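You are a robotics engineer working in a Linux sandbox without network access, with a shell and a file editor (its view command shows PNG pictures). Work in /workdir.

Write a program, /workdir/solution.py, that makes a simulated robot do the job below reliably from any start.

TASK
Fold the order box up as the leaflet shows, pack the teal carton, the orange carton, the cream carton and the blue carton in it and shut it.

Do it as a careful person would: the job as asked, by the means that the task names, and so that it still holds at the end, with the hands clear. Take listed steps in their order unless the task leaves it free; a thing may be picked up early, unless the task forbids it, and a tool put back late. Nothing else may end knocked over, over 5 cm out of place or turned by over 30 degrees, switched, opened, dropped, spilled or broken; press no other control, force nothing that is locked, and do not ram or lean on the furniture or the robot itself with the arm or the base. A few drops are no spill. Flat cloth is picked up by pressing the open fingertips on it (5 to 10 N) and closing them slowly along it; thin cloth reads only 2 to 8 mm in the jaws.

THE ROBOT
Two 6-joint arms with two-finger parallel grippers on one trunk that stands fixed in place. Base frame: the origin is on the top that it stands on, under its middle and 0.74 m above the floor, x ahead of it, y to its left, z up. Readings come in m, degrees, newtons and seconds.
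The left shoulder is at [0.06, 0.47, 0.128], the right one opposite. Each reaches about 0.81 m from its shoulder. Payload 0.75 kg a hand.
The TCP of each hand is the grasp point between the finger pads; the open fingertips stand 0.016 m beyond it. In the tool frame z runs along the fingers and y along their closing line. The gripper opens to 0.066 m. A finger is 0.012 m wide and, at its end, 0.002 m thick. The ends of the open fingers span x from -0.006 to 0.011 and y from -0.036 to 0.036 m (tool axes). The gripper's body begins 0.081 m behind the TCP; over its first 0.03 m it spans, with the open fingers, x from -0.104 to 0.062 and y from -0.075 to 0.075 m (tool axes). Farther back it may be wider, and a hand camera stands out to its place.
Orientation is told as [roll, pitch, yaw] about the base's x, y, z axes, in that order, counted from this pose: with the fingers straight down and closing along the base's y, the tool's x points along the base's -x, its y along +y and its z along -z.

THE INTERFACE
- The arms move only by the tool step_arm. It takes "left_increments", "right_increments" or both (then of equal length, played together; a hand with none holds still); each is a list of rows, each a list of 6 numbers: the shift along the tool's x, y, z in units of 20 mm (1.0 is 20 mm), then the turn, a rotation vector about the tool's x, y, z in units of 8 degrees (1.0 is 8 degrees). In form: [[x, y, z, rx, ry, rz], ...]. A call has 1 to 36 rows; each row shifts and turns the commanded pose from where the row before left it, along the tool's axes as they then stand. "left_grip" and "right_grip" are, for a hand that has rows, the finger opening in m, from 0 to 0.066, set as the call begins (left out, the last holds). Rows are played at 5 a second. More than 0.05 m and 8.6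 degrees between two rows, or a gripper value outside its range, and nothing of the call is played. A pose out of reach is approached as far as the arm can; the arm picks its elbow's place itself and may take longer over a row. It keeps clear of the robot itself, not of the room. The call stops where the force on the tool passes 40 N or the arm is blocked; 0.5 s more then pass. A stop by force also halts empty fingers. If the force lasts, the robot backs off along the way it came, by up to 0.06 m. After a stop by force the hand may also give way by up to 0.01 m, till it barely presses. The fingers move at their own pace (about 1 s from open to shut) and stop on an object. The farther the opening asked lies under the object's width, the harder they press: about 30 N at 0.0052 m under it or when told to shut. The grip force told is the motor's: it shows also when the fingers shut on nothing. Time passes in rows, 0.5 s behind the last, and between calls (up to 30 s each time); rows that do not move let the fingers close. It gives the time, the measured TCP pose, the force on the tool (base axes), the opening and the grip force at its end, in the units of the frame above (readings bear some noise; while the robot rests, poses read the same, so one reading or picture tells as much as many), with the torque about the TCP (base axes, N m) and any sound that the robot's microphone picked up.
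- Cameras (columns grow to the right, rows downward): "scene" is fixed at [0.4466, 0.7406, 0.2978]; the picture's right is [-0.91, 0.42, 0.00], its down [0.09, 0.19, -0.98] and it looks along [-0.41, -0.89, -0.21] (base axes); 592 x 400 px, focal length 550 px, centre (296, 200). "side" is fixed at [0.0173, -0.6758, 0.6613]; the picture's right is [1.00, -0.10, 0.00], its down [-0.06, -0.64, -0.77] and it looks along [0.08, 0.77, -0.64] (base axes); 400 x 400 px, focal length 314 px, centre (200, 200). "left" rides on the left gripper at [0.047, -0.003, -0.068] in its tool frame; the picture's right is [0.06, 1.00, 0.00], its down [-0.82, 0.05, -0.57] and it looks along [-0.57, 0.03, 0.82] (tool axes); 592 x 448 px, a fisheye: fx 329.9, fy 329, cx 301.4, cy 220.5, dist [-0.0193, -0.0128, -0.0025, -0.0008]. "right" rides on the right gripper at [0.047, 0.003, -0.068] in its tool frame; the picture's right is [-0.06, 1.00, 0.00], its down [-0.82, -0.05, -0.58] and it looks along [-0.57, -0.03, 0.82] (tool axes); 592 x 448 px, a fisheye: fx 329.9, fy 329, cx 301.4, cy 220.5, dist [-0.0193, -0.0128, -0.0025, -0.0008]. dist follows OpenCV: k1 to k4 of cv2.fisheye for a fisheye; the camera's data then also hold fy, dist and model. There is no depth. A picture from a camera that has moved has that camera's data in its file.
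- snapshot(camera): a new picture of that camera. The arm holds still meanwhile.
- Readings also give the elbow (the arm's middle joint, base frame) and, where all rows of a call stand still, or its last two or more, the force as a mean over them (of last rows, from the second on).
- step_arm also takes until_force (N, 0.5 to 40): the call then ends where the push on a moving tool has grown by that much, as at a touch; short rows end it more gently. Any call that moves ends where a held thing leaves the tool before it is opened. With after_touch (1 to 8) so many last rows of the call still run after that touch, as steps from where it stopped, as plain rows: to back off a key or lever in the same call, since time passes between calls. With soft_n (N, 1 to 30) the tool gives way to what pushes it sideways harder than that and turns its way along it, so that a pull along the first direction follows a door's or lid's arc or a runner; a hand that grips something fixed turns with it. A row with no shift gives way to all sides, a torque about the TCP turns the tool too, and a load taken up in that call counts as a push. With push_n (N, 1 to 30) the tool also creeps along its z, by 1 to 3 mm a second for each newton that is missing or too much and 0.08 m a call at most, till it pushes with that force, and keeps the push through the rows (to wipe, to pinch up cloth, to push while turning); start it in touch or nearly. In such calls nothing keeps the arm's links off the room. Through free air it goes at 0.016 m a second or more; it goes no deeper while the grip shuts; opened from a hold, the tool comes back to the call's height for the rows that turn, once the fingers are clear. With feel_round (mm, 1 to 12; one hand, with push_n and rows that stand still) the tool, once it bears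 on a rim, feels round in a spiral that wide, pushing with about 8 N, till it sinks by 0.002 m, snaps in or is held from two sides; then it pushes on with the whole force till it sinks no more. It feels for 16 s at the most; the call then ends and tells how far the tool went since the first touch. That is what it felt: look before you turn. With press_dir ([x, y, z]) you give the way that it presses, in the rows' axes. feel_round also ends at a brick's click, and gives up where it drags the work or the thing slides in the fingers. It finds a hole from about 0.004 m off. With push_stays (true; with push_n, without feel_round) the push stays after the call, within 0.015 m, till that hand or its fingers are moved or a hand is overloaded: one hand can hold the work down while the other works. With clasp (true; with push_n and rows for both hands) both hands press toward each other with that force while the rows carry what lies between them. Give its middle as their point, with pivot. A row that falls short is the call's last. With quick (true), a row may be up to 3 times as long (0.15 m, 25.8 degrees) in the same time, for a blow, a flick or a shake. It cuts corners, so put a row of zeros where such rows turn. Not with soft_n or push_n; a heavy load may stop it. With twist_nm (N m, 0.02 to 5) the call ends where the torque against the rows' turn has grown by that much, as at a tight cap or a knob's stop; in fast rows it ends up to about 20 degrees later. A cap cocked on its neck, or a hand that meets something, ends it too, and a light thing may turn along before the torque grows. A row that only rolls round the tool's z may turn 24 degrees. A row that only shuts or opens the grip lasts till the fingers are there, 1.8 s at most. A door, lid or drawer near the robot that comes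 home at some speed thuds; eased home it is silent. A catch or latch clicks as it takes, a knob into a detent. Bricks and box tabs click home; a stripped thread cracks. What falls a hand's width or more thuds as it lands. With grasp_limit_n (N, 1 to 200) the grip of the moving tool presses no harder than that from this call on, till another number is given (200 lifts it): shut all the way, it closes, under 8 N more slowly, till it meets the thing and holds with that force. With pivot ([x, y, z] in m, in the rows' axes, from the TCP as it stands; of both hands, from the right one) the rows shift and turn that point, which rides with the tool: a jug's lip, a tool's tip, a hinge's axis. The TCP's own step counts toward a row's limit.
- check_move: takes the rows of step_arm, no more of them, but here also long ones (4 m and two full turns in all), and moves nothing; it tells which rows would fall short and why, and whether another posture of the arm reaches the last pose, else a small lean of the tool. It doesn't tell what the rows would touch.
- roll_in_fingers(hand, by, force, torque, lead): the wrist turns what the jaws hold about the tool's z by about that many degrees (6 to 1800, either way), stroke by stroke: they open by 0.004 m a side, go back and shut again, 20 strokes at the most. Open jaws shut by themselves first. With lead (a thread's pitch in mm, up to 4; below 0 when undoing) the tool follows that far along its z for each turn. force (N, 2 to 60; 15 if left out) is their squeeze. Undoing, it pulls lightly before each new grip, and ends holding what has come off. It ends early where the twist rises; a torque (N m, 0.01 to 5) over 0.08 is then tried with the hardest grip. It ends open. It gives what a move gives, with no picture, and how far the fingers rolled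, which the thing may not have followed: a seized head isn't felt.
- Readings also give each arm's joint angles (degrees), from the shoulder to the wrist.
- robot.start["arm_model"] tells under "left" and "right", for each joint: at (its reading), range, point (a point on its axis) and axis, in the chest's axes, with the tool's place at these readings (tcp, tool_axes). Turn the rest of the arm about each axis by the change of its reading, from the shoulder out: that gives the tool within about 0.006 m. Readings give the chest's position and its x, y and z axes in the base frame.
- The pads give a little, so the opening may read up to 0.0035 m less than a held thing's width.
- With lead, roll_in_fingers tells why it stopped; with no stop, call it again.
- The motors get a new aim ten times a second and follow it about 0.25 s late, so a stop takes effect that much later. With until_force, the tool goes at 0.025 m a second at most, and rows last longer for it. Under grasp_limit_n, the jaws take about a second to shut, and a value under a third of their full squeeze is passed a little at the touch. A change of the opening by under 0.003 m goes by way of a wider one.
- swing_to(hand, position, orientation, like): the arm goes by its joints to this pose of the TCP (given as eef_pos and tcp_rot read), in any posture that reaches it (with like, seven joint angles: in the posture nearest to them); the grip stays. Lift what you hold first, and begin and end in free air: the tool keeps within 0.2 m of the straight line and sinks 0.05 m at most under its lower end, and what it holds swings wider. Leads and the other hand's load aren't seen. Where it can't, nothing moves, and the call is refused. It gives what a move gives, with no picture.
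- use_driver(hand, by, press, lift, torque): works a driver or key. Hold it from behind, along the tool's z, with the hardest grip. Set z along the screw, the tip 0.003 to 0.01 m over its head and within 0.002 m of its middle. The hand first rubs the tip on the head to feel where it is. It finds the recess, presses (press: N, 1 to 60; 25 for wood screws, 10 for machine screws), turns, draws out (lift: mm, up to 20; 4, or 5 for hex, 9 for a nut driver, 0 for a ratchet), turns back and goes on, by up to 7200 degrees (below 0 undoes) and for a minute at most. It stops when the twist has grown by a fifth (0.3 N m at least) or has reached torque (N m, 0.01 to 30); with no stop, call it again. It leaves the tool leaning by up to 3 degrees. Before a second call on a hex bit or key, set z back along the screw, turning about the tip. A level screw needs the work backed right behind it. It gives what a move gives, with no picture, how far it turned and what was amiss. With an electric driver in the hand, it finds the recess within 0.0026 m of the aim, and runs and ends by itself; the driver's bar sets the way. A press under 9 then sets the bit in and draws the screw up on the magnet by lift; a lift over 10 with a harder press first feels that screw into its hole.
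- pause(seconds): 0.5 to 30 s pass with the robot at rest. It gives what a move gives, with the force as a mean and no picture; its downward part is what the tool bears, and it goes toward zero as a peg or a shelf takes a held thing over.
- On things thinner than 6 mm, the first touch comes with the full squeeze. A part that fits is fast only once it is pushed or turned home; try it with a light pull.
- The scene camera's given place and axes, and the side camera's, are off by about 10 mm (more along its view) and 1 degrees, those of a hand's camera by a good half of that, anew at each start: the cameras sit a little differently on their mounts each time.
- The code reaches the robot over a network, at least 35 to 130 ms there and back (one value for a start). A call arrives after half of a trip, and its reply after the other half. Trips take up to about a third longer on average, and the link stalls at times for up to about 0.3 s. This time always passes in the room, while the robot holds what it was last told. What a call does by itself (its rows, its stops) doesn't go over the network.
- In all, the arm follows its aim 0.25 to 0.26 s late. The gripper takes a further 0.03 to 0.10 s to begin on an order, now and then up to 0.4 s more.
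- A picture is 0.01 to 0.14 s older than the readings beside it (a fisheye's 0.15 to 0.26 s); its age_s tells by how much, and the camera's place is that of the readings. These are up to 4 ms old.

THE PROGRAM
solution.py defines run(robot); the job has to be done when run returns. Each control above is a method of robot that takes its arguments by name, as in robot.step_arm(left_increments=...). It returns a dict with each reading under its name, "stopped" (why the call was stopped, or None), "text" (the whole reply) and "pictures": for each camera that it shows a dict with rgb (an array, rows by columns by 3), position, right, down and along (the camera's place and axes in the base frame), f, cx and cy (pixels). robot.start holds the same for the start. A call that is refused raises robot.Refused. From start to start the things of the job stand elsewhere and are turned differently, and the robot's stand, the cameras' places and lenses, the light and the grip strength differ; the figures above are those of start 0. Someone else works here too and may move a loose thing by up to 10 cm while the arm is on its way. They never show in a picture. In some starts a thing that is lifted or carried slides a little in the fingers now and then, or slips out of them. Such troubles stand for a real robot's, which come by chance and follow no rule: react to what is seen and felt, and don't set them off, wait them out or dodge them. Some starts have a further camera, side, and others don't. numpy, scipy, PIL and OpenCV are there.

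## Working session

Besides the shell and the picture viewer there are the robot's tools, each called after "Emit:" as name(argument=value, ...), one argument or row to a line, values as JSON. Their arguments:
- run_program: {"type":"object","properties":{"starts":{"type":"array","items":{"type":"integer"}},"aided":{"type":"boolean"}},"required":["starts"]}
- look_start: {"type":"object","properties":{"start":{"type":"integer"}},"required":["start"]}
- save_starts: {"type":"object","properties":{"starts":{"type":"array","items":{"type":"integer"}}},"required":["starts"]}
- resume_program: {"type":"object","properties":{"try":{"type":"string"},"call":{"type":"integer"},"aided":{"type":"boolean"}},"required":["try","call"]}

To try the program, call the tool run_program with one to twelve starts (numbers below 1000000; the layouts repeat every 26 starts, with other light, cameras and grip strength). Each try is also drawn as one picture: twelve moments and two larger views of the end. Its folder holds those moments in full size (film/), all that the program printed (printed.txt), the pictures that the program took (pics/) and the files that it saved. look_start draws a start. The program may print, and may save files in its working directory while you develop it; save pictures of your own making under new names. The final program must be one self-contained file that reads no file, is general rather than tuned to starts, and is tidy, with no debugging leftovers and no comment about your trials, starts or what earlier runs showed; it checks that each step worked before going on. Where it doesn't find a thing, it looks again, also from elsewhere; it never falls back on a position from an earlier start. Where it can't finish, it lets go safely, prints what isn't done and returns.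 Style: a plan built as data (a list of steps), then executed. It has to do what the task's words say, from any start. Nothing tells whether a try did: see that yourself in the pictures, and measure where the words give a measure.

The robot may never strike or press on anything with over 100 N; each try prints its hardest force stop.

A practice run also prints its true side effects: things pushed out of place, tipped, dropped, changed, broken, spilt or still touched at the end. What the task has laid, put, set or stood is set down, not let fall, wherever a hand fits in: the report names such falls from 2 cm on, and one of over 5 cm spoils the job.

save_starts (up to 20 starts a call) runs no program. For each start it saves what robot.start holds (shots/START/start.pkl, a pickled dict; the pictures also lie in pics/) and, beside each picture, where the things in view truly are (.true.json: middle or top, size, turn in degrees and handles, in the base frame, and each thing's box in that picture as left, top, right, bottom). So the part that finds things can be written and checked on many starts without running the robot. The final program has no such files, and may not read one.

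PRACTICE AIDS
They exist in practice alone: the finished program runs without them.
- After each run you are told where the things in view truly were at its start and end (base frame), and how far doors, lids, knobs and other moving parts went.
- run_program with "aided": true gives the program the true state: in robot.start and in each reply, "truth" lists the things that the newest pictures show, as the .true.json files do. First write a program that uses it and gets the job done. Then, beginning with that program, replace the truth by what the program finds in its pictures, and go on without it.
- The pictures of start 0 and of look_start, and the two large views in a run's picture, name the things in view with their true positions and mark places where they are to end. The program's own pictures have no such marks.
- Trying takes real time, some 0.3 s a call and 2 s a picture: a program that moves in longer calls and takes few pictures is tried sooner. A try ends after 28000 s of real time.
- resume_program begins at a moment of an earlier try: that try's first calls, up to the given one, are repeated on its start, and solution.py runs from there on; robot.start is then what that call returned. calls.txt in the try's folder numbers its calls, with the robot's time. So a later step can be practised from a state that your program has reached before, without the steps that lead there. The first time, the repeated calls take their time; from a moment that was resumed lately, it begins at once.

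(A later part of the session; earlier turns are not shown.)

```bash
cd /workdir; cat dev/p6_ways.py dev/p8_plan.py
```

```text
# ---------------------------------------------------------------- ways to place the hands (box frame)

HOVER = 0.065
LID_MIDDLE = 0.19
FRONT_LENGTH, FLAP_LENGTH = 0.101, 0.0398
PRISE_WIDTH, SCOOP_WIDTH = 0.06, 0.055
EVERYTHING = set(PANELS)


def crease_frame(name):
    """Origin on the table under the middle of a crease of the flat blank; x points across it toward the parent panel."""
    _, point, axis, _ = PANELS[name]
    inward = np.cross(axis, UP)
    return Pose(point * [1, 1, 0] + [0, LID_MIDDLE * ("wing" in name), 0], np.c_[inward, np.cross(UP, inward), UP])


def rear_finger(x, z, lean, spin, width, push=(0, 0), skew=0.0):
    """Hand pose in a crease frame that has the tip of the rear finger at x, z; for a width below 0, of the front finger."""
    R = hand_rot(skew, lean, spin)
    return Pose(np.array([x, 0, z]) + R[:, 1] * np.sign(spin) * width / 2, R, (push[0], 0, push[1]))


def on_arc(angle, radius, behind):
    """x and z of a point behind a panel that stands at an angle."""
    c, s = np.cos(np.radians(angle)), np.sin(np.radians(angle))
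    return -radius * c - behind * s, CARD / 2 + radius * s - behind * c


def arc_force(angle, along, across):
    c, s = np.cos(np.radians(angle)), np.sin(np.radians(angle))
    return along * c + across * s, -along * s + across * c


def astride(name, place, heading, spin, angles):
    """Hand pose with a panel between the fingertips, which lie at a place of the flat sheet and point along a heading on it."""
    z, y = rot_z(heading)[:, 0], UP * np.sign(spin)
    return panel_poses(angles)[name] @ Pose([*place, CARD / 2], np.c_[np.cross(y, z), y, z])


def with_hover(poses, height=HOVER):
    return [poses[0].shifted(UP * height)] + poses


def parking_place(arm):
    return Pose([0.27, arm.shoulder[1] * 0.85, 0.2], hand_rot(0))


def presses(places, states, touched, motions=(), leans=(15, 30, 42), hover=HOVER):
    """Shut fingers that press on a flat part at one of these places; with motions, they take it along."""
    turns = [(heading, lean, spin) for heading in range(0, 360, 30) for lean in (0, *leans) for spin in (0, 90, -90, 180)
             if lean or not spin]
    reaches = []
    for number, (u, v) in enumerate(places):
        for heading, lean, spin in turns:
            pose = Pose([u, v, CARD], hand_rot(heading, lean, spin))
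            poses = with_hover([pose], hover) + [motion @ pose for motion in motions]
            reaches.append(Reach(poses, 0.0, 0.002 * number + (lean / 42) ** 2 * 0.006))
    return reaches, states[:1] + states, touched


def clamps(angles, states, touched, motions=()):
    """Fingers that grip a wall from above: the rolled front wall, or else a side. With motions, they take it along."""
    if angles["top"] + angles["inner"] > 160:
        grips = [("front", (u, -0.095), 90, 0.0035) for u in (0, 0.04, -0.04, 0.07, -0.07)]
    else:
        grips = [(name, (su * 0.123, v), 90 + 90 * su, 0) for v in (0, 0.035, -0.035)
                 for name, su in (("left side", -1), ("right side", 1)) if angles[name] > 50]
    reaches = []
    for number, (name, place, heading, inward) in enumerate(grips):
        for tilt, spin in itertools.product((0, 15, -15, 30, -30, 42, -42), (1, -1)):
            pose = astride(name, place, heading + tilt, spin, angles).shifted([0, inward, 0])
            poses = with_hover([pose], 0.045) + [motion @ pose for motion in motions]
            reaches.append(Reach(poses, 0.03, 0.0005 * number + (tilt / 42) ** 2 * 0.004))
    return reaches, states[:1] + states, touched


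def moving_task(angles, motions):
    """One hand takes the box along by a wall; as long as it has none, both press on it."""
    if angles["left side"] > 50:
        return Task(angles, clamps(angles, [{}], EVERYTHING, motions))
    return Task(angles, *(presses(places, [{}], EVERYTHING, motions, (15, 30))
                          for places in ([(0, -0.03), (0.05, -0.03), (-0.05, -0.03)], [(0, 0.22), (0.05, 0.2), (-0.05, 0.2)])))


def prising(frame, spin, x, z, push=(0, 0)):
    """Hand pose with the rear fingertip at x, z; the front one stays just clear of the card till the hand has tilted over."""
    return frame @ rear_finger(x, z, 8.5 - min(20, 52 * z / PRISE_WIDTH), spin, PRISE_WIDTH, push)


def edge_height(name, angles):
    """How high a panel's free edge stands over the table."""
    _, point, axis, outline = PANELS[name]
    farthest = outline[(outline @ np.cross(UP, axis)[:2]).argmax()]
    return (panel_poses(angles)[name] @ [*farthest, 0])[2]


def carrying(frame, length, top):
    """Ways for the rear finger to get under a panel and carry it over: their poses, cost and style."""
    for spin, lean, skew in itertools.product((90, -90), (40, 32), (0, 12, -12, 25, -25, 35, -35)):
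        poses = [frame @ rear_finger(*on_arc(angle, radius, 0), lean, spin, SCOOP_WIDTH, skew=skew)
                 for angle, radius in ((0, length + 0.012), (top / 2, length - 0.01), (top, length - 0.01))]
        yield poses, abs(skew) / 5000 + (40 - lean) / 4000, dict(frame=frame, length=length, spin=spin, lean=lean, skew=skew)


def side_task(angles, name, top, **_):
    """A finger prises a side up by its edge, gets under it and carries it over."""
    frame, ears = crease_frame(name), [child for child in PANELS if PANELS[child][0] == name]
    reaches = [Reach(with_hover([prising(frame, style["spin"], *place) for place in ((-WALL, 0), (0.006 - WALL, 0.022))] + poses),
                     SCOOP_WIDTH, cost, **style) for poses, cost, style in carrying(frame, WALL, top)]
    states = [{name: angle} for angle in (0, 0, 30, 10, top / 2)] + [{name: top, **dict.fromkeys(ears, -45)}]
    places = [(frame @ [x, y, 0])[:2] for x, y in ((0.08, 0), (0.11, 0), (0.06, 0), (0.09, 0.025), (0.09, -0.025))]
    return Task(angles, (reaches, states, {name, "floor", *ears}), presses(places, states[::5], {"floor", "back"}),
                borne=[frame.p[:2], *places[3:]])


def flap_task(angles, name, top, **_):
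    """A finger gets under a flap of the raised lid and carries it over, while the other hand has the lid down on the table."""
    frame = crease_frame(name)
    if name == "flap":
        offsets, spots = (0.05, -0.05), ((0.046, 0), (0.046, 0.012), (0.046, -0.012))
    else:
        offsets, spots = (0,), ((0.08, 0), (0.065, 0.025), (0.065, -0.025), (0.1, 0))
    reaches = [Reach(with_hover(poses), SCOOP_WIDTH, cost, **style)
               for y in offsets for poses, cost, style in carrying(frame @ Pose([0, y, 0]), FLAP_LENGTH, top)]
    states = [{"floor": angles["back"], name: angle} for angle in (0, 0, top / 2, top)]
    places = [(frame @ [x, y, 0])[:2] for x, y in spots]
    return Task(angles, (reaches, states, {name, "lid"}), presses(places, states[::3], {"lid", name}, hover=0.08),
                borne=[(0.08, 0.24), (-0.08, 0.24)])


def ear_task(angles, name, top):
    """Fingers astride an ear turn it about its crease."""
    side, (su, sv) = PANELS[name][0], np.sign(PANELS[name][3][0])
    states = [{}, {name: 0}] + [{name: angle, side: 88} for angle in np.linspace(0, top, 5)[1:]]
    reaches = []
    for spin, tilt in itertools.product((1, -1), (0, 15, -15, 28)):
        grip = dict(name=name, place=(su * 0.129, sv * 0.104), heading=90 + 90 * su + su * sv * tilt, spin=spin)
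        poses = with_hover([astride(**grip, angles={**angles, **state}) for state in states[1:]], 0.04)
        reaches.append(Reach(poses, 0.02, abs(tilt) / 4000, grip=grip))
    places = [(-0.05 * su, 0), (0, -0.04 * sv), (0, 0.17)]
    return Task(angles, (reaches, states, {name, side}), presses(places, states[::5], {"floor", "lid"}), borne=places)


def roll_state(front, bend):
    """The inner wall's crease takes most of a bend till that wall meets the ears."""
    top = np.interp(bend, [0, 50, 145, 180], [0, 14, 25, 90])
    return {"front": front, "top": top, "inner": bend - top}


def inner_wall_fork(spin, front, bend):
    return astride("inner", (0, -0.136), 90, spin, roll_state(front, bend))


def bend_task(angles):
    """Fingers prise the front wall up, take its inner wall between them and bend that over."""
    reaches, frame = [], crease_frame("front")
    for spin, bend in itertools.product((90, -90), (105, 95, 85)):
        poses = [prising(frame, spin, -FRONT_LENGTH, 0), prising(frame, spin, 0.006 - FRONT_LENGTH, 0.034),
                 frame @ rear_finger(-FRONT_LENGTH - 0.012, 0, 40, spin, SCOOP_WIDTH)]
        poses += [inner_wall_fork(spin, *state) for state in ((20, 30), (64, 20), (36, bend - 6))]
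        reaches.append(Reach(with_hover(poses), 0.04, (105 - bend) / 3000,
                             frame=frame, length=FRONT_LENGTH, spin=spin, lean=40, skew=0, bend=bend))
    states = [roll_state(*state) for state in ((0, 0), (0, 0), (20, 0), (8, 0), (20, 30), (64, 20), (36, 95))]
    places = [(0, 0.03), (0.03, 0.03), (-0.03, 0.03), (0.05, 0.02), (-0.05, 0.02)]
    return Task(angles, (reaches, states, {"front", "top", "inner"}), presses(places, states[::6], {"floor"}), borne=[frame.p[:2]])


# The narrow top panel stays half open during the roll, so that the tabs pass over the floor; then it is pressed down.
# Angles of the three creases; the finger's distance from the last one, the hand's lean and its opening.
ROLL = [(24, 12, 30, 0.035, 20, 0.05), (60, 18, 38, 0.036, 20, 0.05), (88, 22, 42, 0.036, 18, 0.05), (90, 34, 60, 0.036, 10, 0.047),
        (90, 42, 72, 0.035, 5, 0.042), (90, 45, 90, 0.034, 2, 0.035), (90, 48, 107, 0.033, 0, 0.025), (90, 55, 120, 0.032, 0, 0.012)]


def rolling(u, spin, front, top, inner, distance, lean, width):
    """Hand pose with the front finger on the back of the inner wall."""
    frame = crease_frame("front")
    point = panel_poses({"front": front, "top": top, "inner": inner})["inner"] @ (PANELS["inner"][1] - [0, distance, CARD / 2])
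    x, _, z = frame.inv() @ point
    return (frame @ rear_finger(x, z, lean, spin, -width)).shifted([u, 0, 0])


def roll_task(angles):
    """Fingers push the front wall up and roll the inner wall over the ears; the other hand then presses on its top."""
    reaches = [Reach(with_hover([rolling(u, spin, *ROLL[i]).shifted([0, -0.03 * (i == 0), 0]) for i in (0, 2, 4, 7)], 0.04), 0.05,
                     abs(u) / 20, u=u, spin=spin) for u in (0, 0.03, -0.03) for spin in (90, -90)]
    states = [dict(zip(("front", "top", "inner"), ROLL[i])) for i in (0, 0, 2, 4, 7)]
    tops = [Reach(with_hover([Pose([side * u, -0.066, 0.0545], hand_rot(90 + 90 * side + skew, lean, spin))], 0.03), 0.0,
                  (lean + abs(skew) / 2) / 8000)
            for side, u, skew, lean, spin in itertools.product((1, -1), (0.06, 0.078), (0, 25, -25, 45, -45), (0, 15, 28, 40), (90, -90))]
    return Task(angles, (reaches, states, {"front", "top", "inner", "floor"}),
                presses([(0, 0.04), (0.035, 0.04), (-0.035, 0.04), (0, 0.1)], states[::2], {"floor", "back"}),
                (tops, states[-1:] * 2, EVERYTHING, -1))


def tipping(angle):
    """The motion of the box when it tips over its back crease."""
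    return panel_poses({"floor": angle})["floor"]


def tipping_task(angles, top):
    """One hand holds the back wall down; the other one tips the box by its front wall, so that the back crease gives."""
    states = [{"floor": angle, "back": angle} for angle in (0, top / 2, top)]
    return Task(angles, clamps(angles, states, EVERYTHING, [tipping(top / 2), tipping(top)]),
                presses([(0, 0.088), (0.015, 0.088), (-0.015, 0.088)], states[::2], {"floor", "back", "lid"}), borne=[(0, 0.15)])


def gripping(carton, heading, lean, spin):
    """Hand pose across a carton, which is given by the middle of its underside, with x along its length."""
    return carton @ Pose([0, 0, 0.009], hand_rot(heading, lean, spin))


GRIPS = list(itertools.product((0, 180), (0, 12, 24), (0, 180)))


def packing_task(angles, hands, **_):
    """The hand on the tray's side reaches all places in the box."""
    reaches = [Reach(with_hover([gripping(Pose([*place, CARD]), *grip) for place in PLACES.values()], 0.07), 0.034, grip[1] / 4000)
               for grip in GRIPS]
    return Task(angles, (reaches, [{}] * 5, EVERYTHING), hands=hands)


def carton_task(angles, carton, place):
    """A hand takes a carton from where it lies to its place in the box."""
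    reaches = []
    for (heading, lean, spin), turned in itertools.product(GRIPS, (0, 180)):
        taking, setting = gripping(carton, heading + turned, lean, spin), gripping(Pose([*place, CARD]), heading, lean, spin)
        poses = [taking.shifted(UP * 0.07), taking.shifted(UP * 0.03), setting.shifted(UP * 0.07), setting]
        reaches.append(Reach(poses, 0.034, lean / 4000, grip=(heading + turned, lean, spin)))
    return Task(angles, (reaches, [{}] * 4, EVERYTHING))


def touching(angles, name, v, R):
    """Hand pose with the shut fingertips against the outside of a panel, on the box's middle line."""
    panel = panel_poses(angles)[name]
    return Pose(panel @ [0, v, -np.abs(panel.R[:, 2] @ R[:, :2]) @ [0.0052, 0.002]], R)


def lid_push(back, lid, lean, spin, skew):
    """Hand pose with the tip of the rear finger on the outside of the lid."""
    frame = crease_frame("back")
    x, _, z = frame.inv() @ (panel_poses({"back": back, "lid": lid})["lid"] @ [0, 0.237, -0.002])
    return frame @ rear_finger(x, z, lean, spin, SCOOP_WIDTH, skew=skew)


RAISING = [(4, 0), (45, 0), (90, 0), (90, 25)]  # angles of the back wall and the lid


def raising_task(angles):
    """A finger gets under the sloping lid and pushes it past upright, so that its crease gives too."""
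    reaches = []
    for spin, skew, lean in itertools.product((90, -90), (0, 20, -20, 35, -35), (40, 32)):
        poses = [lid_push(*stage, lean, spin, skew) for stage in RAISING]
        reaches.append(Reach([poses[0].shifted(-0.075 * poses[0].R[:, 2])] + poses, SCOOP_WIDTH,
                             abs(skew) / 8000 + (40 - lean) / 4000, style=(lean, spin, skew)))
    states = [{}] * 2 + [{"back": back, "lid": lid} for back, lid in RAISING[1:]]
    places = [(0, -0.015), (0.03, -0.02), (-0.03, -0.02), (0, -0.03), (0.055, -0.015), (-0.055, -0.015)]
    return Task(angles, (reaches, states, {"lid", "flap"}), presses(places, states[1:], {"floor"}))


# Angles of the back wall and the lid, the finger's place on the lid, and how far the hand has risen from its first lean to its last.
CLOSING = [(30, 0, 0.222, 0), (60, 0, 0.222, 0), (90, 0, 0.218, 0.2), (90, 40, 0.18, 0.6), (90, 64, 0.175, 0.85), (90, 90, 0.175, 1)]
# Place (v, z) and lean of the fingers whose flank stands against the front wall at first, and then turns the flap in.
STOPPING = (-0.0745, 0.035, 45)
TUCKING = [(-0.108, 0.066, 7), (-0.09, 0.065, 8), (-0.071, 0.06, 20), (-0.055, 0.058, 33)]


def closing(stage, first, last, spin, skew):
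    back, lid, v, part = (np.interp(stage, range(len(CLOSING)), column) for column in np.transpose(CLOSING))
    return touching({"back": back, "lid": lid}, "lid", v, hand_rot(skew - 90, first + (last - first) * part, spin))


def tucking(v, z, lean, tilt, spin, newtons=0):
    R = rot_x(lean) @ hand_rot(0, tilt, spin)
    return Pose([0, v - np.abs(R[1, :2]) @ [0.0052, 0.002], z], R, (0, newtons, 0))


def shut_task(angles):
    """Shut fingers push the lid over, while the other hand stands against the front wall and then tucks the flap in."""
    reaches, stops = [], []
    for style in itertools.product((50, 40), (15, 32), (0, 90, -90), (0, 20, -20, 40, -40)):
        poses = [closing(stage, *style) for stage in range(len(CLOSING))]
        reaches.append(Reach(with_hover([poses[0].shifted([0, 0.025, 0])] + poses, 0.04), 0.0,
                             abs(style[3]) / 8000 + (50 - style[0]) / 5000, style=style))
    states = [{}] * 3 + [{"back": back, "lid": lid} for back, lid, *_ in CLOSING[1:]]
    for style in itertools.product((0, 18, -18, 32, -32), (0, 180, 90, -90)):
        poses = [tucking(*stage, *style) for stage in (STOPPING, TUCKING[1], TUCKING[-1])]
        stops.append(Reach([poses[0].shifted([0, -0.025, 0.05])] + poses, 0.0, abs(style[0]) / 6000 + 0.003 * (style[1] == -90), style=style))
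    return Task(angles, (reaches, states, {"lid", "flap"}),
                (stops, [states[2], states[5], states[6], {**states[6], "flap": 105}], {"front", "top", "inner", "flap", "lid"}, -2))


# ---------------------------------------------------------------- the plan

Step = collections.namedtuple("Step", "words task action settings result")


def make_plan(packer):
    """The steps: what they are called, how the hands can do them, what they do, and the angles that they leave."""
    plan = [Step(f"fold the {side} side up", side_task, "fold_side", dict(name=f"{side} side", top=152, seconds=8),
                 {f"{side} side": 90, f"{side} front ear": -32, f"{side} back ear": -32}) for side in ("left", "right")]
    plan += [Step(f"turn the {side} {end} ear in", ear_task, "fold_ear", dict(name=f"{side} {end} ear", top=160),
                  {f"{side} {end} ear": 86})
             for side, end in (("right", "front"), ("right", "back"), ("left", "back"), ("left", "front"))]
    plan += [Step("bend the front wall up", bend_task, "bend_front", {}, roll_state(24, 42)),
             Step("roll the inner wall into its slots", roll_task, "roll_front", {}, {**roll_state(90, 180), "left side": 90, "right side": 90})]
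    plan += [Step("crease the back wall", tipping_task, "crease_back", dict(top=33), {"back": 11})]
    plan += [Step(f"fold the {name} up", flap_task, "fold_flap", dict(name=name, top=top, seconds=seconds), {name: rest})
             for name, top, seconds, rest in (("flap", 116, 1, 60), ("left wing", 160, 6, 90), ("right wing", 160, 6, 90))]
    plan += [Step("raise the lid", raising_task, "raise_lid", {}, {"back": 48, "lid": 6})]
    plan += [Step(f"pack the {name} carton", packing_task, "pack", dict(name=name, hands=[packer]), {}) for name in CARTONS]
    plan += [Step("shut the lid", shut_task, "shut", {}, {"back": 90, "lid": 90})]
    return plan


def make_charts(plan, angles, arms, room):
    """A chart for each step, worked out from the last one back."""
    befores, charts, later = [], [], np.zeros([len(axis) for axis in STATIONS])
    for step in plan:
        befores.append(angles)
        angles = {**angles, **step.result}
    for step, before in zip(plan[::-1], befores[::-1]):
        same = step.task is packing_task and step is not plan[-2]
        charts.insert(0, charts[0] if same else Chart(step.task(before, **step.settings), before, arms, room, later))
        later = charts[0].total
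    return charts
```

```bash
cd /workdir; sed -n 1,260p dev/p7_job.py
```

```text
# ---------------------------------------------------------------- the job

class Hands:
    """Travel, holding and the other moves that all steps share."""

    def __init__(self, robot):
        self.rig = Rig(robot)
        self.arms = list(self.rig.arms.values())
        self.box, self.angles, self.room, self.holder = None, dict.fromkeys(PANELS, 0.0), None, None

    def move(self, paths, **options):
        """Leads the arms through poses of the box frame."""
        self.rig.move({arm: [self.box @ pose for pose in path] for arm, path in paths.items()}, **options)

    def pause(self, seconds):
        self.rig.take(self.rig.robot.pause(seconds=seconds))

    def other(self, arm):
        return self.arms[arm is self.arms[0]]

    def choose(self, task):
        return task.choose(self.arms, self.box, self.room)

    @staticmethod
    def points_of(arm):
        return arm_points(arm, arm.q, arm.tip, arm.width)

    def room_on_way(self, arm, start, end):
        """Least room that an arm has while it swings from some joint angles to others."""
        way = np.linspace(start, end, 3 + int(np.abs(end - start).max() / 0.2 + np.abs(end - start)[:3].max() / 0.06))[1:-1]
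        points = np.vstack([arm_points(arm, q, arm.chain(q)[0] @ Pose(TIP), arm.width) for q in way])
        return min(gap_between(points, self.points_of(self.other(arm))) - 0.004, points[:, 2].min(), self.room.gaps(points).min(),
                   *(gaps_to_block(points, *block).min() for block in panel_blocks(self.box, self.angles).values()))

    def find_way(self, arm, tip, q):
        """Stops of a free way to a pose of the base frame: direct, or by places above its ends and nearer to the arm's side."""
        def via(end, seed, height, pull):
            away = (parking_place(arm).p - end.p) * [1, 1, 0]
            pose = end.shifted(UP * height + pull * away / max(np.linalg.norm(away), 0.1))
            return pose, arm.joints_for(pose, seed, arm.way)

        ends = [(arm.tip, arm.q), (tip, q)]
        for height, pull in ((0.05, 0.02), (0.09, 0.07), (0.1, 0.15)):
            for chosen in ([], ends[1:], ends[:1], ends):
                try:
                    stops = [via(*end, height, pull) for end in chosen] + ends[1:]
                except Trouble:
                    continue
                joints = [arm.q] + [stop[1] for stop in stops]
                if all(self.room_on_way(arm, a, b) > 0.008 for a, b in zip(joints, joints[1:])):
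                    return stops
        return None

    def travel(self, arm, tip, q, needs=None):
        """Swings an arm to a pose of the base frame. The other arm makes way for this, and for the points needed afterward."""
        other = self.other(arm)
        stops = self.find_way(arm, tip, q)
        crowded = needs is not None and gap_between(needs, self.points_of(other)) < 0.014
        if (crowded or not stops) and needs is not None and other is not self.holder:
            self.park(other)
            stops = self.find_way(arm, tip, q)
        if not stops:
            raise Trouble(f"the {arm.name} arm finds no free way")
        for stop in stops:
            self.rig.swing(arm, *stop)

    def park(self, arm):
        tip = parking_place(arm)
        if arm.goal.gap(tip)[0] > 0.01:
            self.travel(arm, tip, arm.joints_along(tip)[0])

    def go_over(self, reach):
        self.travel(reach.arm, self.box @ reach.poses[0], reach.q[0], np.vstack(reach.points))

    def lift(self, arm, by=HOVER, **options):
        here = arm.goal.pressing(0)
        self.rig.move({arm: [here, here.shifted(UP * by)]}, pace=0.03, **options)

    def land(self, arm, path, **options):
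        """Comes down gently on the last pose of a path; returns how much higher than that it has come to rest."""
        end = path[-1]
        self.move({arm: path[:-1] + [end.shifted(UP * z) for z in (0.016, 0.008, 0.004, 0.001)] + [end.shifted(UP * -0.002).pressing(1)]},
                  pace=0.015, **options)
        return arm.tip.p[2] - (self.box @ end).p[2]

    def hold_down(self, reach, newtons):
        """Presses the shut fingers on the box; returns their pose."""
        self.go_over(reach)
        pose = reach.poses[1]
        pose = pose.shifted(UP * self.land(reach.arm, [pose], grip={reach.arm: 0.0})).pressing(newtons)
        self.move({reach.arm: [pose]})
        self.holder = reach.arm
        return pose

    def clamp(self, reach, newtons):
        """Grips the front wall and presses it down."""
        arm, pose = reach.arm, reach.poses[1]
        self.go_over(reach)
        self.move({arm: [reach.poses[0]] * 2 + [pose.shifted(UP * 0.002)]}, grip={arm: 0.03}, pace=0.012)
        self.move({arm: [pose.shifted(UP * 0.002)] * 3 + [pose.shifted(UP * 0.002).pressing(newtons)]}, grip={arm: 0.0})
        self.holder = arm

    def let_go(self):
        """Takes the holding hand off the box."""
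        arm, self.holder = self.holder, None
        if arm.width > 0.0008:
            self.rig.move({arm: [arm.goal.pressing(0)] * 2}, grip={arm: 0.03})
        self.lift(arm)


class Job(Hands):

    def bring(self, chart):
        """Moves the box till the hands can get at it for a task."""
        for _ in range(8):
            cell, room = cell_of(self.box), chart.task.room_at(self.arms, self.box, self.room)
            if cramp_cost(room) + chart.later[cell] <= chart.moving[cell] + chart.effort * MOVE_COST:
                return
            self.shift(chart.route(self.box))

    def shift(self, route):
        """Takes the box along stations, as far as one hold on it reaches."""
        print('   shift',np.round(self.box.p[:2]*1e3),round(self.box.yaw),'->',np.round(route[-1].p[:2]*1e3),round(route[-1].yaw),len(route))
        way = [self.box] + route
        for _ in range(2):
            way[1:-1] = [a.toward(c, 0.5).toward(b, 0.34) for a, b, c in zip(way, way[1:], way[2:])]
        motions = [self.box.inv() @ place for place in way[1:]]
        while True:
            try:
                work, *helps = self.choose(moving_task(self.angles, motions[::-2][::-1]))
                break
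            except Trouble:
                if len(motions) == 1:
                    raise
                motions = motions[:len(motions) * 2 // 3]
        if helps:
            self.slide([work, *helps], motions)
        else:
            self.clamp(work, 0)
            self.move({work.arm: [motion @ work.poses[1].shifted(UP * 0.002) for motion in motions]}, pace=0.018, swing=7)
        self.box = self.box @ motions[-1]
        self.let_go()
        self.look(work.arm)

    def slide(self, reaches, motions):
        """Both hands press on the flat blank and take it along; the one that has farther to go presses harder."""
        ways = [motions[-1] @ reach.poses[1].p - reach.poses[1].p for reach in reaches]
        lengths = np.linalg.norm(ways, axis=1)
        paths = {}
        for reach, way, length in zip(reaches, ways, lengths):
            pose = self.hold_down(reach, 5 + 7 * length / lengths.max())
            pull = 9 * way / max(length, 0.01) * length / lengths.max()
            paths[reach.arm] = [Pose((motion @ pose).p, (motion @ pose).R, pose.push + pull) for motion in motions]
        self.move(paths, pace=0.012, swing=4)
        self.lift(reaches[0].arm)

    def rear_tip(self, work):
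        """Where the rear fingertip is, in the crease frame."""
        return (self.box @ work.frame).inv() @ (work.arm.tip @ [0, -np.sign(work.spin) * work.arm.width / 2, 0])

    def prise(self, work, lifting=6.0, squeeze=11.5):
        """Presses a finger pad against a flat panel's edge and lifts it by friction, till the crease gives.

        The jaws, closing with a limited force, keep the pad pressed on however the arms give way."""
        arm, length, rise = work.arm, work.length, min(0.58 * work.length, 0.036)

        def at(x, z, push=(0, 0)):
            return prising(work.frame, work.spin, x - length, z, push).shifted(UP * table)

        table = 0.0
        self.land(arm, [at(-0.005, 0.001)], grip={arm: PRISE_WIDTH})
        table, push = self.rear_tip(work)[2], 1.2 * squeeze
        self.move({arm: [at(-0.005 * (1 - k), 0, (push * k, -3 - 0.3 * push * k)) for k in (0.33, 0.67, 1)]})
        o = f'prise z0={table*1e3:.1f} g{arm.squeeze}'
        for _ in range(3):
            if arm.squeeze > 0.45 * squeeze:
                break
            push += min(7, 2.6 * (0.55 * squeeze - arm.squeeze))
            self.move({arm: [at(0, 0, (push, -3 - 0.25 * push))]}); o += f' g{arm.squeeze}'
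        o += f' N{push:.0f} at{(self.rear_tip(work)+[length,0,0])*1e3} z{((self.box @ work.frame).inv() @ arm.tip).R[:,2]}'
        arc = [at(length - np.sqrt(length ** 2 - z ** 2), z, (push, lifting * min(1, z / 0.008) - push * z / length))
               for z in np.linspace(0, rise, 9)[1:]]
        self.move({arm: [self.box.inv() @ arm.goal] * 4 + arc}, pace=0.008, wait=2, grip={arm: 0.0}, grasp_limit_n=squeeze)
        o += f' -> g{arm.squeeze} w{arm.width*1e3:.0f} at{self.rear_tip(work)*1e3} {self.rig.robot.ang()}'
        self.move({arm: [at(0, rise), at(-0.003, 0.06), work.poses[0]]}, pace=0.015, grip={arm: min(arm.width + 0.005, OPEN)}, grasp_limit_n=200)
        print(o)

    def prise_up(self, name, work, hold, **style):
        self.hold_down(hold, 23)
        self.go_over(work)
        for attempt in range(5):
            self.look(work.arm)
            if edge_height(name, self.angles) > 0.0045:
                return
            if attempt < 4:
                self.prise(work, **style)
        raise Trouble(f"the {name} does not come up")

    @staticmethod
    def scooping(work, x, z, push=(0, 0)):
        return work.frame @ rear_finger(x, z, work.lean, work.spin, SCOOP_WIDTH, push, work.skew)

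    def scoop(self, work, onward):
        """Gets the rear finger under a prised panel and goes on through places of the crease frame."""
        length = work.length
        table = self.land(work.arm, [self.scooping(work, -length - 0.012, 0.035), self.scooping(work, -length - 0.005, 0.0015)],
                          grip={work.arm: SCOOP_WIDTH}, swing=7.7)
        report(self.rig, f'land {table*1e3:.1f}', self.box, [work.arm])
        under = [(x - length, z + max(table, -0.0015)) for x, z in ((-0.004, 0.003), (-0.001, 0.004), (0.002, 0.005), (0.005, 0.006))]
        self.move({work.arm: [self.scooping(work, *place) for place in under + onward]}, pace=0.012)
        report(self.rig, 'top', self.box)

    def carry_over(self, work, top, seconds, first):
        """Folds a panel far past upright and holds it there, so that it springs back to about upright."""
        arm, length = work.arm, work.length

        def place(angle, newtons=4.5):
            radius = length - np.interp(angle, [20, 55, 120, 145], [0.006, 0.011, 0.011, 0.008])
            return *on_arc(angle, radius, np.interp(angle, [10, 50], [0.005, 0.002])), arc_force(angle, 0, newtons)

        first([place(angle) for angle in np.linspace(0.85 / length, top - 12, 16)])
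        for angle, newtons in ((top - 6, 5), (top, 6), (top, 10), (top, 15), (top, 20)):
            x, _, z = self.rear_tip(work)
            print('   over', newtons, np.degrees(np.arctan2(z - CARD / 2, -x)) + 6, np.hypot(x, z), arm.force, self.rig.robot.ang())
            if np.degrees(np.arctan2(z - CARD / 2, -x)) + 6 > top - 3:
                break
            if np.linalg.norm(arm.force) > 27:
                self.pause(2)
            self.move({arm: [self.scooping(work, *place(angle, newtons))]}, wait=2)
        self.pause(seconds)
        report(self.rig, 'held', self.box)
        back = [place(angle, 0) for angle in np.linspace(top, 60, 7)]
        self.move({arm: [self.scooping(work, *place) for place in back + [(-length, 0.045), (-length, 0.08)]]})

    def fold_side(self, work, hold, name, top, seconds):
        self.prise_up(name, work, hold)
        self.carry_over(work, top, seconds, lambda places: self.scoop(work, places))
        self.angles[name] = 85
        self.let_go()
        self.look(work.arm)

    def fold_flap(self, work, hold, name, top, seconds):
        """Lets the lid hover till a finger is under the flap's edge, then presses it down on the table."""
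        self.go_over(hold)
        self.look(hold.arm)
        pose = hold.poses[1]
        pose = pose.shifted(UP * self.land(hold.arm, [pose], grip={hold.arm: 0.0}))
        report(self.rig, 'lid down', self.box, [hold.arm])
        self.move({hold.arm: [pose.shifted(UP * 0.012)]})
        self.holder, self.angles["floor"] = hold.arm, self.angles["back"]
        self.go_over(work)
        self.scoop(work, [])

        def first(places):
            self.move({hold.arm: [pose.shifted(UP * 0.006).pressing(4), pose.pressing(12), pose.pressing(22)],
                       work.arm: [self.scooping(work, *places[0])]}, wait=1)
            report(self.rig, 'pressed', self.box)
            self.move({work.arm: [self.scooping(work, *place) for place in places[1:4]]}, pace=0.012)
```

```bash
cd /workdir; sed -n 260,460p dev/p7_job.py; cat dev/devlib.py dev/fake.py dev/survey0.py solution.py
```

```text
            self.move({work.arm: [self.scooping(work, *place) for place in places[1:4]]}, pace=0.012)
            report(self.rig, 'first', self.box)
            self.move({work.arm: [self.scooping(work, *place) for place in places[4:]]}, pace=0.012)

        self.carry_over(work, top, seconds, first)
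        self.angles.update({name: 95, "floor": 0.0})
        self.let_go()
        self.look(work.arm)

    def fold_ear(self, work, hold, name, top):
        arm, side = work.arm, PANELS[name][0]
        self.hold_down(hold, 14)
        self.go_over(work)
        self.look(arm)

        def at(angle, upright=88.0):
            return astride(**work.grip, angles={name: angle, side: upright})

        start = max(self.angles[name], 0)
        first = Pose(at(self.angles[name], self.angles[side]).p, at(start, self.angles[side]).R)
        self.move({arm: [first.shifted(UP * 0.03), first.shifted(UP * 0.03), first]}, grip={arm: 0.04}, pace=0.01)
        self.move({arm: [first] * 2 + [at(angle) for angle in np.linspace(start, top, 23)]}, grip={arm: 0.001}, pace=0.008, swing=7.7)
        report(self.rig, 'ear', self.box)
        self.pause(2)
        self.move({arm: [at(angle) for angle in np.linspace(top, 86, 12)[1:]]}, swing=7.7)
        self.move({arm: [at(86), at(86), at(86).shifted(UP * 0.045)]}, grip={arm: 0.025}, pace=0.015)
        self.angles[name] = 85
        self.let_go()
        self.look(arm)

    def bend_front(self, work, hold):
        """Raises the front wall halfway and bends its inner wall over."""
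        arm = work.arm
        self.prise_up("inner", work, hold, lifting=4.0)
        behind = [work.frame.inv() @ (panel_poses(roll_state(front, bend))["inner"] @ [0, v, -0.002])
                  for front, bend, v in ((3, 15, -0.165), (8, 22, -0.162), (14, 28, -0.156), (20, 30, -0.147), (20, 30, -0.136))]
        self.scoop(work, [(x, z, (0, 2)) for x, _, z in behind])
        first = inner_wall_fork(work.spin, 20, 30)
        self.move({arm: [first]}, grip={arm: 0.001}, pace=0.007, wait=2)
        report(self.rig, 'fork', self.box)
        self.move({arm: [inner_wall_fork(work.spin, *state) for state in ((45, 25), (64, 20), (64, 20), (64, 20), (52, 55), (36, work.bend - 6))]}, swing=7.7, pace=0.008)
        report(self.rig, 'bent', self.box)
        self.pause(4)
        last = inner_wall_fork(work.spin, 32, 48)
        self.move({arm: [inner_wall_fork(work.spin, 34, 74), last]}, swing=7.7)
        self.move({arm: [last, last, last.shifted(-0.06 * last.R[:, 2])]}, grip={arm: 0.04}, pace=0.015)
        self.angles.update(roll_state(28, 50))
        self.let_go()
        self.look(arm)

    def roll_front(self, work, hold, press):
        """Pushes the front wall up, rolls the inner wall over and holds it there while the other hand presses it home."""
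        arm = work.arm
        self.hold_down(hold, 18)
        self.go_over(work)
        self.look(arm)

        def at(*stage):
            return rolling(work.u, work.spin, *stage)

        found = [self.angles[name] for name in ("front", "top", "inner")]
        first = at(*found, *ROLL[0][3:])
        self.move({arm: [first.shifted([0, -0.024, 0.04]), first.shifted([0, -0.024, 0]), first]}, grip={arm: ROLL[0][5]}, pace=0.012)
        self.move({arm: [at(found[0] / 2 + 30, *found[1:], *ROLL[0][3:]), at(*ROLL[1]), at(*ROLL[2])]}, pace=0.008)
        for stage in ROLL[3:]:
            self.move({arm: [at(*stage)]}, grip={arm: stage[5]}, pace=0.007)
            report(self.rig, f'roll {stage}', self.box, [arm])
        home = at(90, 60, 120, 0.032, 0, 0.009)
        self.move({arm: [home] * 4}, grip={arm: 0.0}, grasp_limit_n=16)
        report(self.rig, 'home', self.box)
        self.angles.update({"front": 90, "top": 60, "inner": 120, "left side": 90, "right side": 90})
        self.let_go()
        self.holder = arm
        self.go_over(press)
        top = press.poses[1]
        top = top.shifted(UP * self.land(press.arm, [top]))
        report(self.rig, 'landed', self.box)
        self.move({press.arm: [top.shifted(UP * -0.002).pressing(27)], arm: [home.shifted(UP * -0.002).pressing(6)]}, wait=1)
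        report(self.rig, 'press', self.box)
        for limit in (10, 6):
            self.move({arm: [home.shifted(UP * -0.002).pressing(6)] * 3}, grip={arm: 0.0}, grasp_limit_n=limit)
            report(self.rig, f'limit {limit}', self.box)
        self.move({press.arm: [top.shifted(UP * -0.0035).pressing(30)]}, wait=1)
        report(self.rig, 'press', self.box)
        self.move({arm: [home] * 2}, grip={arm: 0.016}, grasp_limit_n=200)
        report(self.rig, 'open', self.box)
        self.pause(2)
        report(self.rig, 'wait', self.box)
        self.lift(press.arm)
        report(self.rig, 'lifted', self.box)
        self.move({arm: [home, home, home.shifted(UP * 0.07)]}, grip={arm: 0.035}, pace=0.015)
        self.holder = None
        self.angles.update(roll_state(90, 180))
        self.look(arm)
        if self.angles["front"] < 80:
            raise Trouble("the inner wall has not caught")

    def crease_back(self, work, hold, top):
        """Tips the box against the held back wall; once it stands again, the back wall and the lid slope up."""
        arm, rest = work.arm, 0.6 * (top - 14)
        self.hold_down(hold, 20)
        self.go_over(work)
        self.look(arm)
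        self.clamp(work, 0)
        self.holder, grip = hold.arm, work.poses[1].shifted(UP * 0.002)
        for angles in (np.linspace(0, 18, 5)[1:], np.linspace(18, top, 4)[1:]):
            self.move({arm: [(tipping(angle) @ grip).pressing(-3) for angle in angles]}, pace=0.012)
            report(self.rig, 'tip', self.box)
        self.pause(2)
        last = tipping(rest) @ grip
        self.move({arm: [tipping((top + rest) / 2) @ grip, last]}, pace=0.012)
        report(self.rig, 'back', self.box)
        self.move({arm: [last] * 3 + [last.shifted(-0.05 * last.R[:, 2])]}, grip={arm: 0.03}, pace=0.015)
        self.angles["back"] = rest
        self.let_go()
        self.look(arm)

    def raise_lid(self, work, hold):
        arm = work.arm
        self.hold_down(hold, 16)
        self.go_over(work)
        self.look(arm)
        arc = [lid_push(*stage, *work.style) for a, b in zip(RAISING, RAISING[1:]) for stage in np.linspace(a, b, 4, endpoint=False)]
        self.move({arm: work.poses[:1] * 3 + arc + work.poses[-1:]}, grip={arm: SCOOP_WIDTH}, pace=0.018)
        report(self.rig, 'raised', self.box)
        self.pause(3)
        last = lid_push(62, 0, *work.style)
        self.move({arm: arc[:5:-1] + [last, last.shifted(-0.06 * last.R[:, 2])]}, pace=0.025)
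        self.angles.update(back=48, lid=6)
        self.let_go()
        self.look(arm)

    def pack(self, _, name, hands):
        length, width, height = CARTONS[name]
        carton = self.find_carton(name)
        work, = self.choose(carton_task(self.angles, self.box.inv() @ carton, PLACES[name]))
        arm, setting = work.arm, work.poses[3]
        self.go_over(work)
        carton = self.find_carton(name, arm)
        taking = gripping(carton, *work.grip)
        self.rig.move({arm: [taking.shifted(UP * 0.04)] * 2 + [taking]}, grip={arm: OPEN}, pace=0.015)
        report(self.rig, 'down', self.box, [arm])
        self.rig.move({arm: [taking] * 5}, grip={arm: 0.0}, grasp_limit_n=18)
        report(self.rig, 'grip', self.box, [arm])
        self.lift(arm, 0.06)
        corners = np.array(list(itertools.product(np.linspace(-0.5, 0.5, 4), (-0.5, 0, 0.5), (0, 1)))) * CARTONS[name]
        arm.load = (taking.inv() @ carton) @ corners
        self.travel(arm, self.box @ work.poses[2], work.q[2], np.vstack(work.points))
        self.look(arm)
        self.move({arm: [work.poses[2], setting.shifted(UP * 0.012), setting.shifted(UP * 0.005), setting.shifted(UP * -0.001)]}, pace=0.015)
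        report(self.rig, 'set', self.box, [arm])
        arm.load = arm.load[:0]
        self.move({arm: [setting] * 3 + [setting.shifted(UP * 0.02), work.poses[2]]}, grip={arm: arm.width + 0.007}, grasp_limit_n=200, pace=0.015)
        print('   carton', self.box.inv() @ self.find_carton(name, arm).p * 1e3)

    def shut(self, work, stop):
        arm = work.arm
        self.go_over(stop)
        self.look(stop.arm)
        self.move({stop.arm: [stop.poses[1].shifted([0, -0.012, 0.012]), stop.poses[1]]}, grip={stop.arm: 0.0}, pace=0.012)
        self.holder = stop.arm
        self.go_over(work)
        off = {arm: 0.0, stop.arm: 0.0}

        def lid(angle, newtons=4):
            return closing(np.interp(angle, [40, 64, 90], [3, 4, 5]), *work.style).pressing(newtons).shifted(UP * off[arm])

        def tuck(*stage, newtons=0):
            return tucking(*stage, *stop.style, newtons).shifted(UP * off[stop.arm])

        self.move({arm: work.poses[1:3] + [closing(stage, *work.style) for stage in np.linspace(0, 2, 7)]}, grip={arm: 0.0}, pace=0.015)
        report(self.rig, 'push', self.box)
        self.move({arm: [closing(stage, *work.style).pressing(4 * (stage - 2)) for stage in np.linspace(2, 3, 4)] + [lid(56)]}, pace=0.012)
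        report(self.rig, 'push', self.box)
        self.move({stop.arm: [tuck(*TUCKING[0]).shifted(UP * 0.008), tuck(*TUCKING[0])]})
        off = {each: each.goal.p[2] - each.tip.p[2] for each in off}
        report(self.rig, 'ready', self.box)
        self.move({arm: [lid(64)], stop.arm: [tuck(*TUCKING[0])]}, pace=0.008)
        report(self.rig, 'ready', self.box)
        for stage, newtons in zip(TUCKING[1:], (1, 4, 6)):
            self.move({stop.arm: [tuck(*stage, newtons=newtons)]}, pace=0.008)
            report(self.rig, 'tuck', self.box)
        v, z, lean = TUCKING[-1]
        for angle, back in ((69, 0), (74, 0), (79, 0.006)):
            self.move({arm: [lid(angle, 7)], stop.arm: [tuck(v - back, z, lean, newtons=6)]}, pace=0.006)
            report(self.rig, f'tuck {angle}', self.box)
        self.move({arm: [lid(80, 7)], stop.arm: [tuck(v - 0.04, z + 0.004, lean)]}, pace=0.008)
        report(self.rig, 'out', self.box)
        for angle, newtons in ((85, 9), (90, 12), (90, 18)):
            self.move({arm: [lid(angle, newtons)]}, pace=0.006)
            report(self.rig, f'push {angle}', self.box, [arm])
        self.pause(5)
        self.move({arm: [lid(90, 0).shifted(UP * 0.012)]}); report(self.rig, 'ease', self.box, [arm])
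        self.move({arm: [lid(90, 0).shifted([0, 0.06, 0.09])], stop.arm: [stop.poses[0]]}); report(self.rig, 'ease', self.box, [arm])
        self.angles.update(back=90, lid=90)
        self.holder = None
        self.look(arm)
import glob,pickle,time,sys,os
for _f in sorted(glob.glob('/workdir/dev/p[0-9]*_*.py')): exec(compile(open(_f).read(),_f,'exec'))
np.set_printoptions(precision=2,suppress=True,linewidth=200)
class Spy:
    """wraps robot: counts calls, keeps truth"""
    def __init__(s,robot,n=0):
        s.robot=robot;s.start=robot.start;s.Refused=robot.Refused;s.n=n;s.truth={};s.take(robot.start);s.last=robot.start
    def take(s,r):
        s.fresh=set()
        for t in r.get('truth') or []: n=t['name'].replace('order box ','');s.truth[n]=t;s.fresh.add(n)
    def __getattr__(s,name):
        def f(**k):
            r=getattr(s.robot,name)(**k);s.n+=1
            if name!='check_move': s.take(r)
            if name not in('snapshot','check_move'): s.last=r
            x=[l for l in r['text'].split('\n') if not l.startswith(('left_','right_','t:','chest','left joints','right joints','stops so far','taken'))]
            if x and name!='check_move': print('  !!',s.n,x)
            return r
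        return f
    def box(s):
        t=s.truth['order box'];return on_table(t['centre'][0],t['centre'][1],t['yaw'])
    def ang(s):
        t=s.truth.get('order box')
        if not t: return ''
        return f"box {t['centre']} {t['yaw']} t{t['tilt']} "+' '.join(''.join(w[0] for w in n.split())+f"={t['now']:.0f}"+('' if n in s.fresh else '?') for n,t in s.truth.items() if abs(t.get('now',0))>.7)
def report(rig,tag,box=None,arms=None):
    o=[]
    for a in arms or rig.arms.values():
        B=(box or Pose([0,0,0])).inv()
        o.append(f"{a.name[0]} at{np.round((B@a.tip.p)*1e3).astype(int)} e{np.round(B.R@(a.tip.p-a.goal.p)*1e3,1)} F{np.round(B.R@a.force).astype(int)} w{a.width*1e3:.1f} g{a.squeeze:.1f}")
    print(rig.robot.n,tag,' | '.join(o),rig.robot.ang())
def dump(rig,extra=None):
    pickle.dump(({n:a.__dict__ for n,a in rig.arms.items()},extra,rig.robot.truth),open(f'state{rig.robot.n}.pkl','wb'));print('STATE',rig.robot.n)
def load(robot,run,n):
    d,extra,truth=pickle.load(open(glob.glob(f'/workdir/runs/{run}*/state{n}.pkl')[0],'rb'))
    rig=Rig.__new__(Rig);rig.robot=Spy(robot,n);rig.robot.truth={**truth,**rig.robot.truth};rig.arms={}
    for k,v in d.items(): a=Arm.__new__(Arm);a.__dict__.update(v);rig.arms[k]=a
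    return rig,extra

def room_for(layout,tray=None,leaf=None):
    if layout=='B': t=Pose([.12,-.23,0],rot_z(-90));leaf=Pose([leaf or .46,0,0],rot_y(30));table=(-.07,1)
    else: t=Pose([.135,.195,0],rot_z(90));leaf=Pose([leaf or -.19,0,0],rot_z(180)@rot_y(30));table=(-1,.30)
    if tray: t=on_table(*tray['centre'][:2],tray['yaw'])
    return Room([(t,np.array([-.087,-.102,0]),np.array([.087,.102,.024])),(leaf,np.array([0,-.4,0]),np.array([.2,.4,.33]))],table)
class Dev(Job):
    pics=True
    def look(s,arm=None):
        R=s.rig.robot
        for a in [arm] if arm else s.arms:
            if s.pics:
                pic=s.rig.picture(a.name)
                pickle.dump((pic,dict(a.__dict__),s.box,dict(s.angles),R.truth,R.fresh,s.off),open(f'view{R.n}.pkl','wb'))
        s.box=s.off@R.box()
        for n,t in R.truth.items():
            k={'front wall':'front','wall top':'top','inner wall':'inner','back wall':'back','lid flap':'flap'}.get(n,n.replace('lid ',''))
            if k in PANELS and 'now' in t and n in R.fresh: s.angles[k]=t['now']
    def find_carton(s,name,arm=None):
        if arm: s.look(arm)
        t=s.rig.robot.truth[name+' carton'];return s.off@Pose(np.subtract(t['centre'],[0,0,CARTONS[name][2]/2]),rot_z(t['yaw']))
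    def choose(s,task):
        def d(x): p=x.poses[1];return f'{x.arm.name[0]} c{x.cost*1e3:.0f} {np.round(p.p*1e3).astype(int)} z{np.round(p.R[:,2],1)} x{np.round(p.R[:,0],1)} q5 {np.degrees(np.abs(x.q[:,4]).min()):.0f}'
        r=Job.choose(s,task)
        print(f'   use room {r[0].room*1e3:.0f}',' || '.join(d(x) for x in r if x))
        return r
    def go(s,plan,charts):
        for step,chart in zip(plan,charts):
            try:
                s.bring(chart);s.step=step.words;getattr(s,step.action)(*s.choose(chart.task),**step.settings);s.after(step);s.say(step.words);s.save()
            except Trouble as e:
                s.say(f'FAILED {step.words} {e}');s.save();raise
    def after(s,step): pass
    def save(s): dump(s.rig,{k:v for k,v in s.__dict__.items() if k not in('rig','arms','room')})
    def say(s,tag): print('##',s.rig.robot.n,tag,s.rig.robot.ang())
def resume(robot,run,n,cls=None):
    rig,extra=load(robot,run,n);j=(cls or Dev).__new__(cls or Dev);j.rig=rig;j.arms=list(rig.arms.values())
    for a in j.arms: a.shoulder=a.chain(np.zeros(6))[2][1];a.load=np.zeros((0,3))
    j.holder=None
    if isinstance(extra,dict): j.__dict__.update(extra)
    else: j.box=extra;j.off=extra@rig.robot.box().inv();j.angles=dict.fromkeys(PANELS,0.)
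    return j
def cached_charts(j,key,plan):
    import hashlib
    h=hashlib.md5(''.join(open(f).read() for f in sorted(glob.glob('/workdir/dev/p[56]_*.py'))).encode()+repr([(s.task.__name__,s.settings.get('top'),s.settings.get('place'),s.result) for s in plan]).encode()).hexdigest()[:8]
    f=f'/workdir/tmp/charts_{key}_{h}.pkl'
    if os.path.exists(f): return pickle.load(open(f,'rb'))
    c=make_charts(plan,dict.fromkeys(PANELS,0.),j.arms,j.room)
    try: pickle.dump(c,open(f,'wb'))
    except OSError: pass
    return c

LOG=[]
_take=Rig.take
def _logged(rig,reply):
    r=_take(rig,reply)
    if isinstance(rig.robot,Spy):
        LOG.append((rig.robot.n,{n:dict(q=a.q.copy(),qc=a.q_command.copy(),way=a.way.copy(),F=a.force,M=reply[n+'_moment'],w=a.width,g=a.squeeze,push=a.goal.push,e=a.tip.p-a.goal.p) for n,a in rig.arms.items()}))
        pickle.dump(LOG,open('log.pkl','wb'))
    return r
Rig.take=_logged
import sys; sys.path.insert(0,'/workdir/dev')
import devlib; from devlib import *
devlib.report=lambda *a,**k:None
class FakeRobot:
    class Refused(Exception): pass
    def __init__(s,n): s.start=pickle.load(open(f'/workdir/shots/{n}/start.pkl','rb'));s.n=0;s.t=0;s.truth={}
    def pause(s,seconds): s.t+=seconds+.5
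    def ang(s): return ''
class FakeRig(Rig):
    def take(s,r): pass
    def settle(s,a,q): a.q=q.copy()
    def play(s,plans,grip,options):
        n=len(next(iter(plans.values())));s.robot.t+=n*.2+.6;s.robot.n+=1;j=s.job
        for a in grip: a.width=max(grip[a],0)
        worst={}
        for i in range(n):
            for a,p in plans.items():
                aim=a.chain(p[i][3])[0];d,t=a.command.gap(aim)
                if d>.05 or t>8.6: print('  ?? row too long',d,t)
                if np.abs(p[i][1]-a.q_goal).max()>.35: print('  ?? joint jump',np.degrees(p[i][1]-a.q_goal))
                a.goal,a.q_goal,a.way,a.q_command=p[i];a.q=a.q_goal;a.command=aim;a.squeeze=8
            if i%2 and i<n-1: continue
            P=[j.points_of(a) for a in j.arms]
            g={'hands':gap_between(*P),'room':min(j.room.gaps(p).min() for p in P)}
            for k,v in g.items(): worst[k]=min(worst.get(k,1),v)
        bad={k:round(v*1e3) for k,v in worst.items() if v<.007}
        if bad: print('  ?? gaps',s.robot.n,bad)
    def swing(s,a,tip,q):
        q=a.joints_for(tip,q,a.way);s.robot.t+=1.2+np.abs(q-a.q).max()*.6;s.robot.n+=1
        a.goal,a.q_goal,a.q=tip,q,q;a.command=a.chain(q)[0]
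class Dry(Dev):
    def __init__(s,n,layout=None):
        s.n=n;r=FakeRobot(n);s.rig=FakeRig(r);s.rig.job=s;s.arms=list(s.rig.arms.values());s.angles=dict.fromkeys(PANELS,0.);s.holder=None
        from layouts import truth
        b=truth(n)['order box'];s.box=on_table(*b['centre'][:2],b['yaw']);s.room=room_for('A' if b['yaw']>0 else 'B',truth(n).get('picking tray'))
        for a in s.arms: t=parking_place(a);s.rig.swing(a,t,a.joints_along(t)[0])
    def look(s,arm=None): pass
    def save(s): pass
    def find_carton(s,name,arm=None):
        from layouts import truth
        t=truth(s.n)[name+' carton'];return Pose([*t['centre'][:2],.004],rot_z(t['yaw']))
    def after(s,step): s.angles.update(step.result)
    def prise_up(s,name,work,hold,**k):
        s.hold_down(hold,20);s.go_over(work);devlib.print=lambda *a:None;s.prise(work,**k);del devlib.print;s.angles[name]=10
    def say(s,tag): print('##',s.rig.robot.n,tag,f't={s.rig.robot.t:.0f} cpu={time.process_time():.0f}')

def itinerary(j,plan,charts):
    box=j.box;o=[]
    for st,c in zip(plan,charts):
        cell=cell_of(box)
        if c.there[cell]>c.total[cell]:
            r=c.route(box);box=r[-1];o.append(f'\n   ->({box.p[0]*100:.0f},{box.p[1]*100:.0f},{box.yaw:.0f})n{len(r)} toll{max(c.toll[cell_of(b)] for b in r):.0f}/{c.toll[cell]:.0f}')
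        o.append(''.join(w[0] for w in st.words.replace('the ','').split())+f':{c.task.room_at(j.arms,box,j.room)*1e3:.0f}')
    print(f'total {charts[0].total[cell_of(j.box)]:.0f}',*o)
if __name__=='__main__':
    j=Dry(int(sys.argv[1]));plan=make_plan("left" if j.box.yaw>0 else "right");charts=make_charts(plan,dict(j.angles),j.arms,j.room);print(sys.argv[1],'charts',time.process_time())
    itinerary(j,plan,charts)
    if len(sys.argv)>2: j.go(plan,charts)
def survey(rig):
    L,R=rig.arms['left'],rig.arms['right'];arms=[L,R]
    t=time.process_time()
    for a in arms: rig.sync(a)
    rig.move({L:[Pose([.2,.25,.22],hand_rot(-90))],R:[Pose([.2,-.25,.22],hand_rot(90))]},pace=.03)
    views=[View(rig.picture(a.name),a) for a in arms]
    for a in arms:a.learn_trailing()
    box=find_blank(views);print('blank',box.p*1e3,box.yaw,rig.robot.ang(),time.process_time()-t)
    S=[];tips={a:[] for a in arms}
    def add(v):
        f=fit_flat(v,box);tp=fingertips_in_camera(v)
        if tp is not None: tips[v.arm].append(tp)
        if f: S.append((v,0,*f))
        else: print('no fit',getattr(v,'share',0))
    for v in views: add(v)
    cal=lambda:calibrate(arms,S,{a:np.median(tips[a],0) for a in arms if tips[a]},[box])
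    (box,),res=cal()
    for (u,v,z,hd,ln,sp) in [(.15,.05,.1,0,0,0),(.17,.03,.06,0,30,0),(.16,.04,.1,0,30,70),(.15,0,.1,0,0,-50),(.16,.08,.1,0,30,-70),(.15,.1,.12,0,-10,40)]:
        P={}
        for a in arms:
            s=np.sign((box.inv()@a.points[0])[0]);P[a]=[box@Pose([s*u,v,z],hand_rot(90+90*s+hd*s,ln,sp*s))]
        rig.move(P,pace=.03);report(rig,'cal',box)
        for a in arms: a.learn_trailing();add(View(rig.picture(a.name),a))
    (box,),res=cal()
    print('blank',box.p*1e3,box.yaw,np.abs(res).max(1),np.array([s[0].share for s in S]),time.process_time()-t)
    for a in arms: print(np.degrees(a.errors[:6]),a.errors[6:9]*1e3,np.degrees(a.errors[9:]),'\n fr',np.degrees(a.friction),np.degrees(a.bias),np.std(tips[a],0)*1e3)
    return box
import sys; sys.path.insert(0,'/workdir/dev')
import devlib; from devlib import *
def script(j):
    j.room=room_for('B',dict(centre=[.116,-.192],yaw=-96),.49)
    j.shut(*j.choose(shut_task(j.angles)))
def run(robot):
    j=resume(robot,'052_start24',337)
    script(j); j.pause(10); j.look(); j.say('end')
if __name__=='__main__':
    from fake import Dry
    j=Dry(24); j.box=on_table(.327,-.005,61)
    for s in make_plan("right")[:17]: j.angles.update(s.result)
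    script(j)
```

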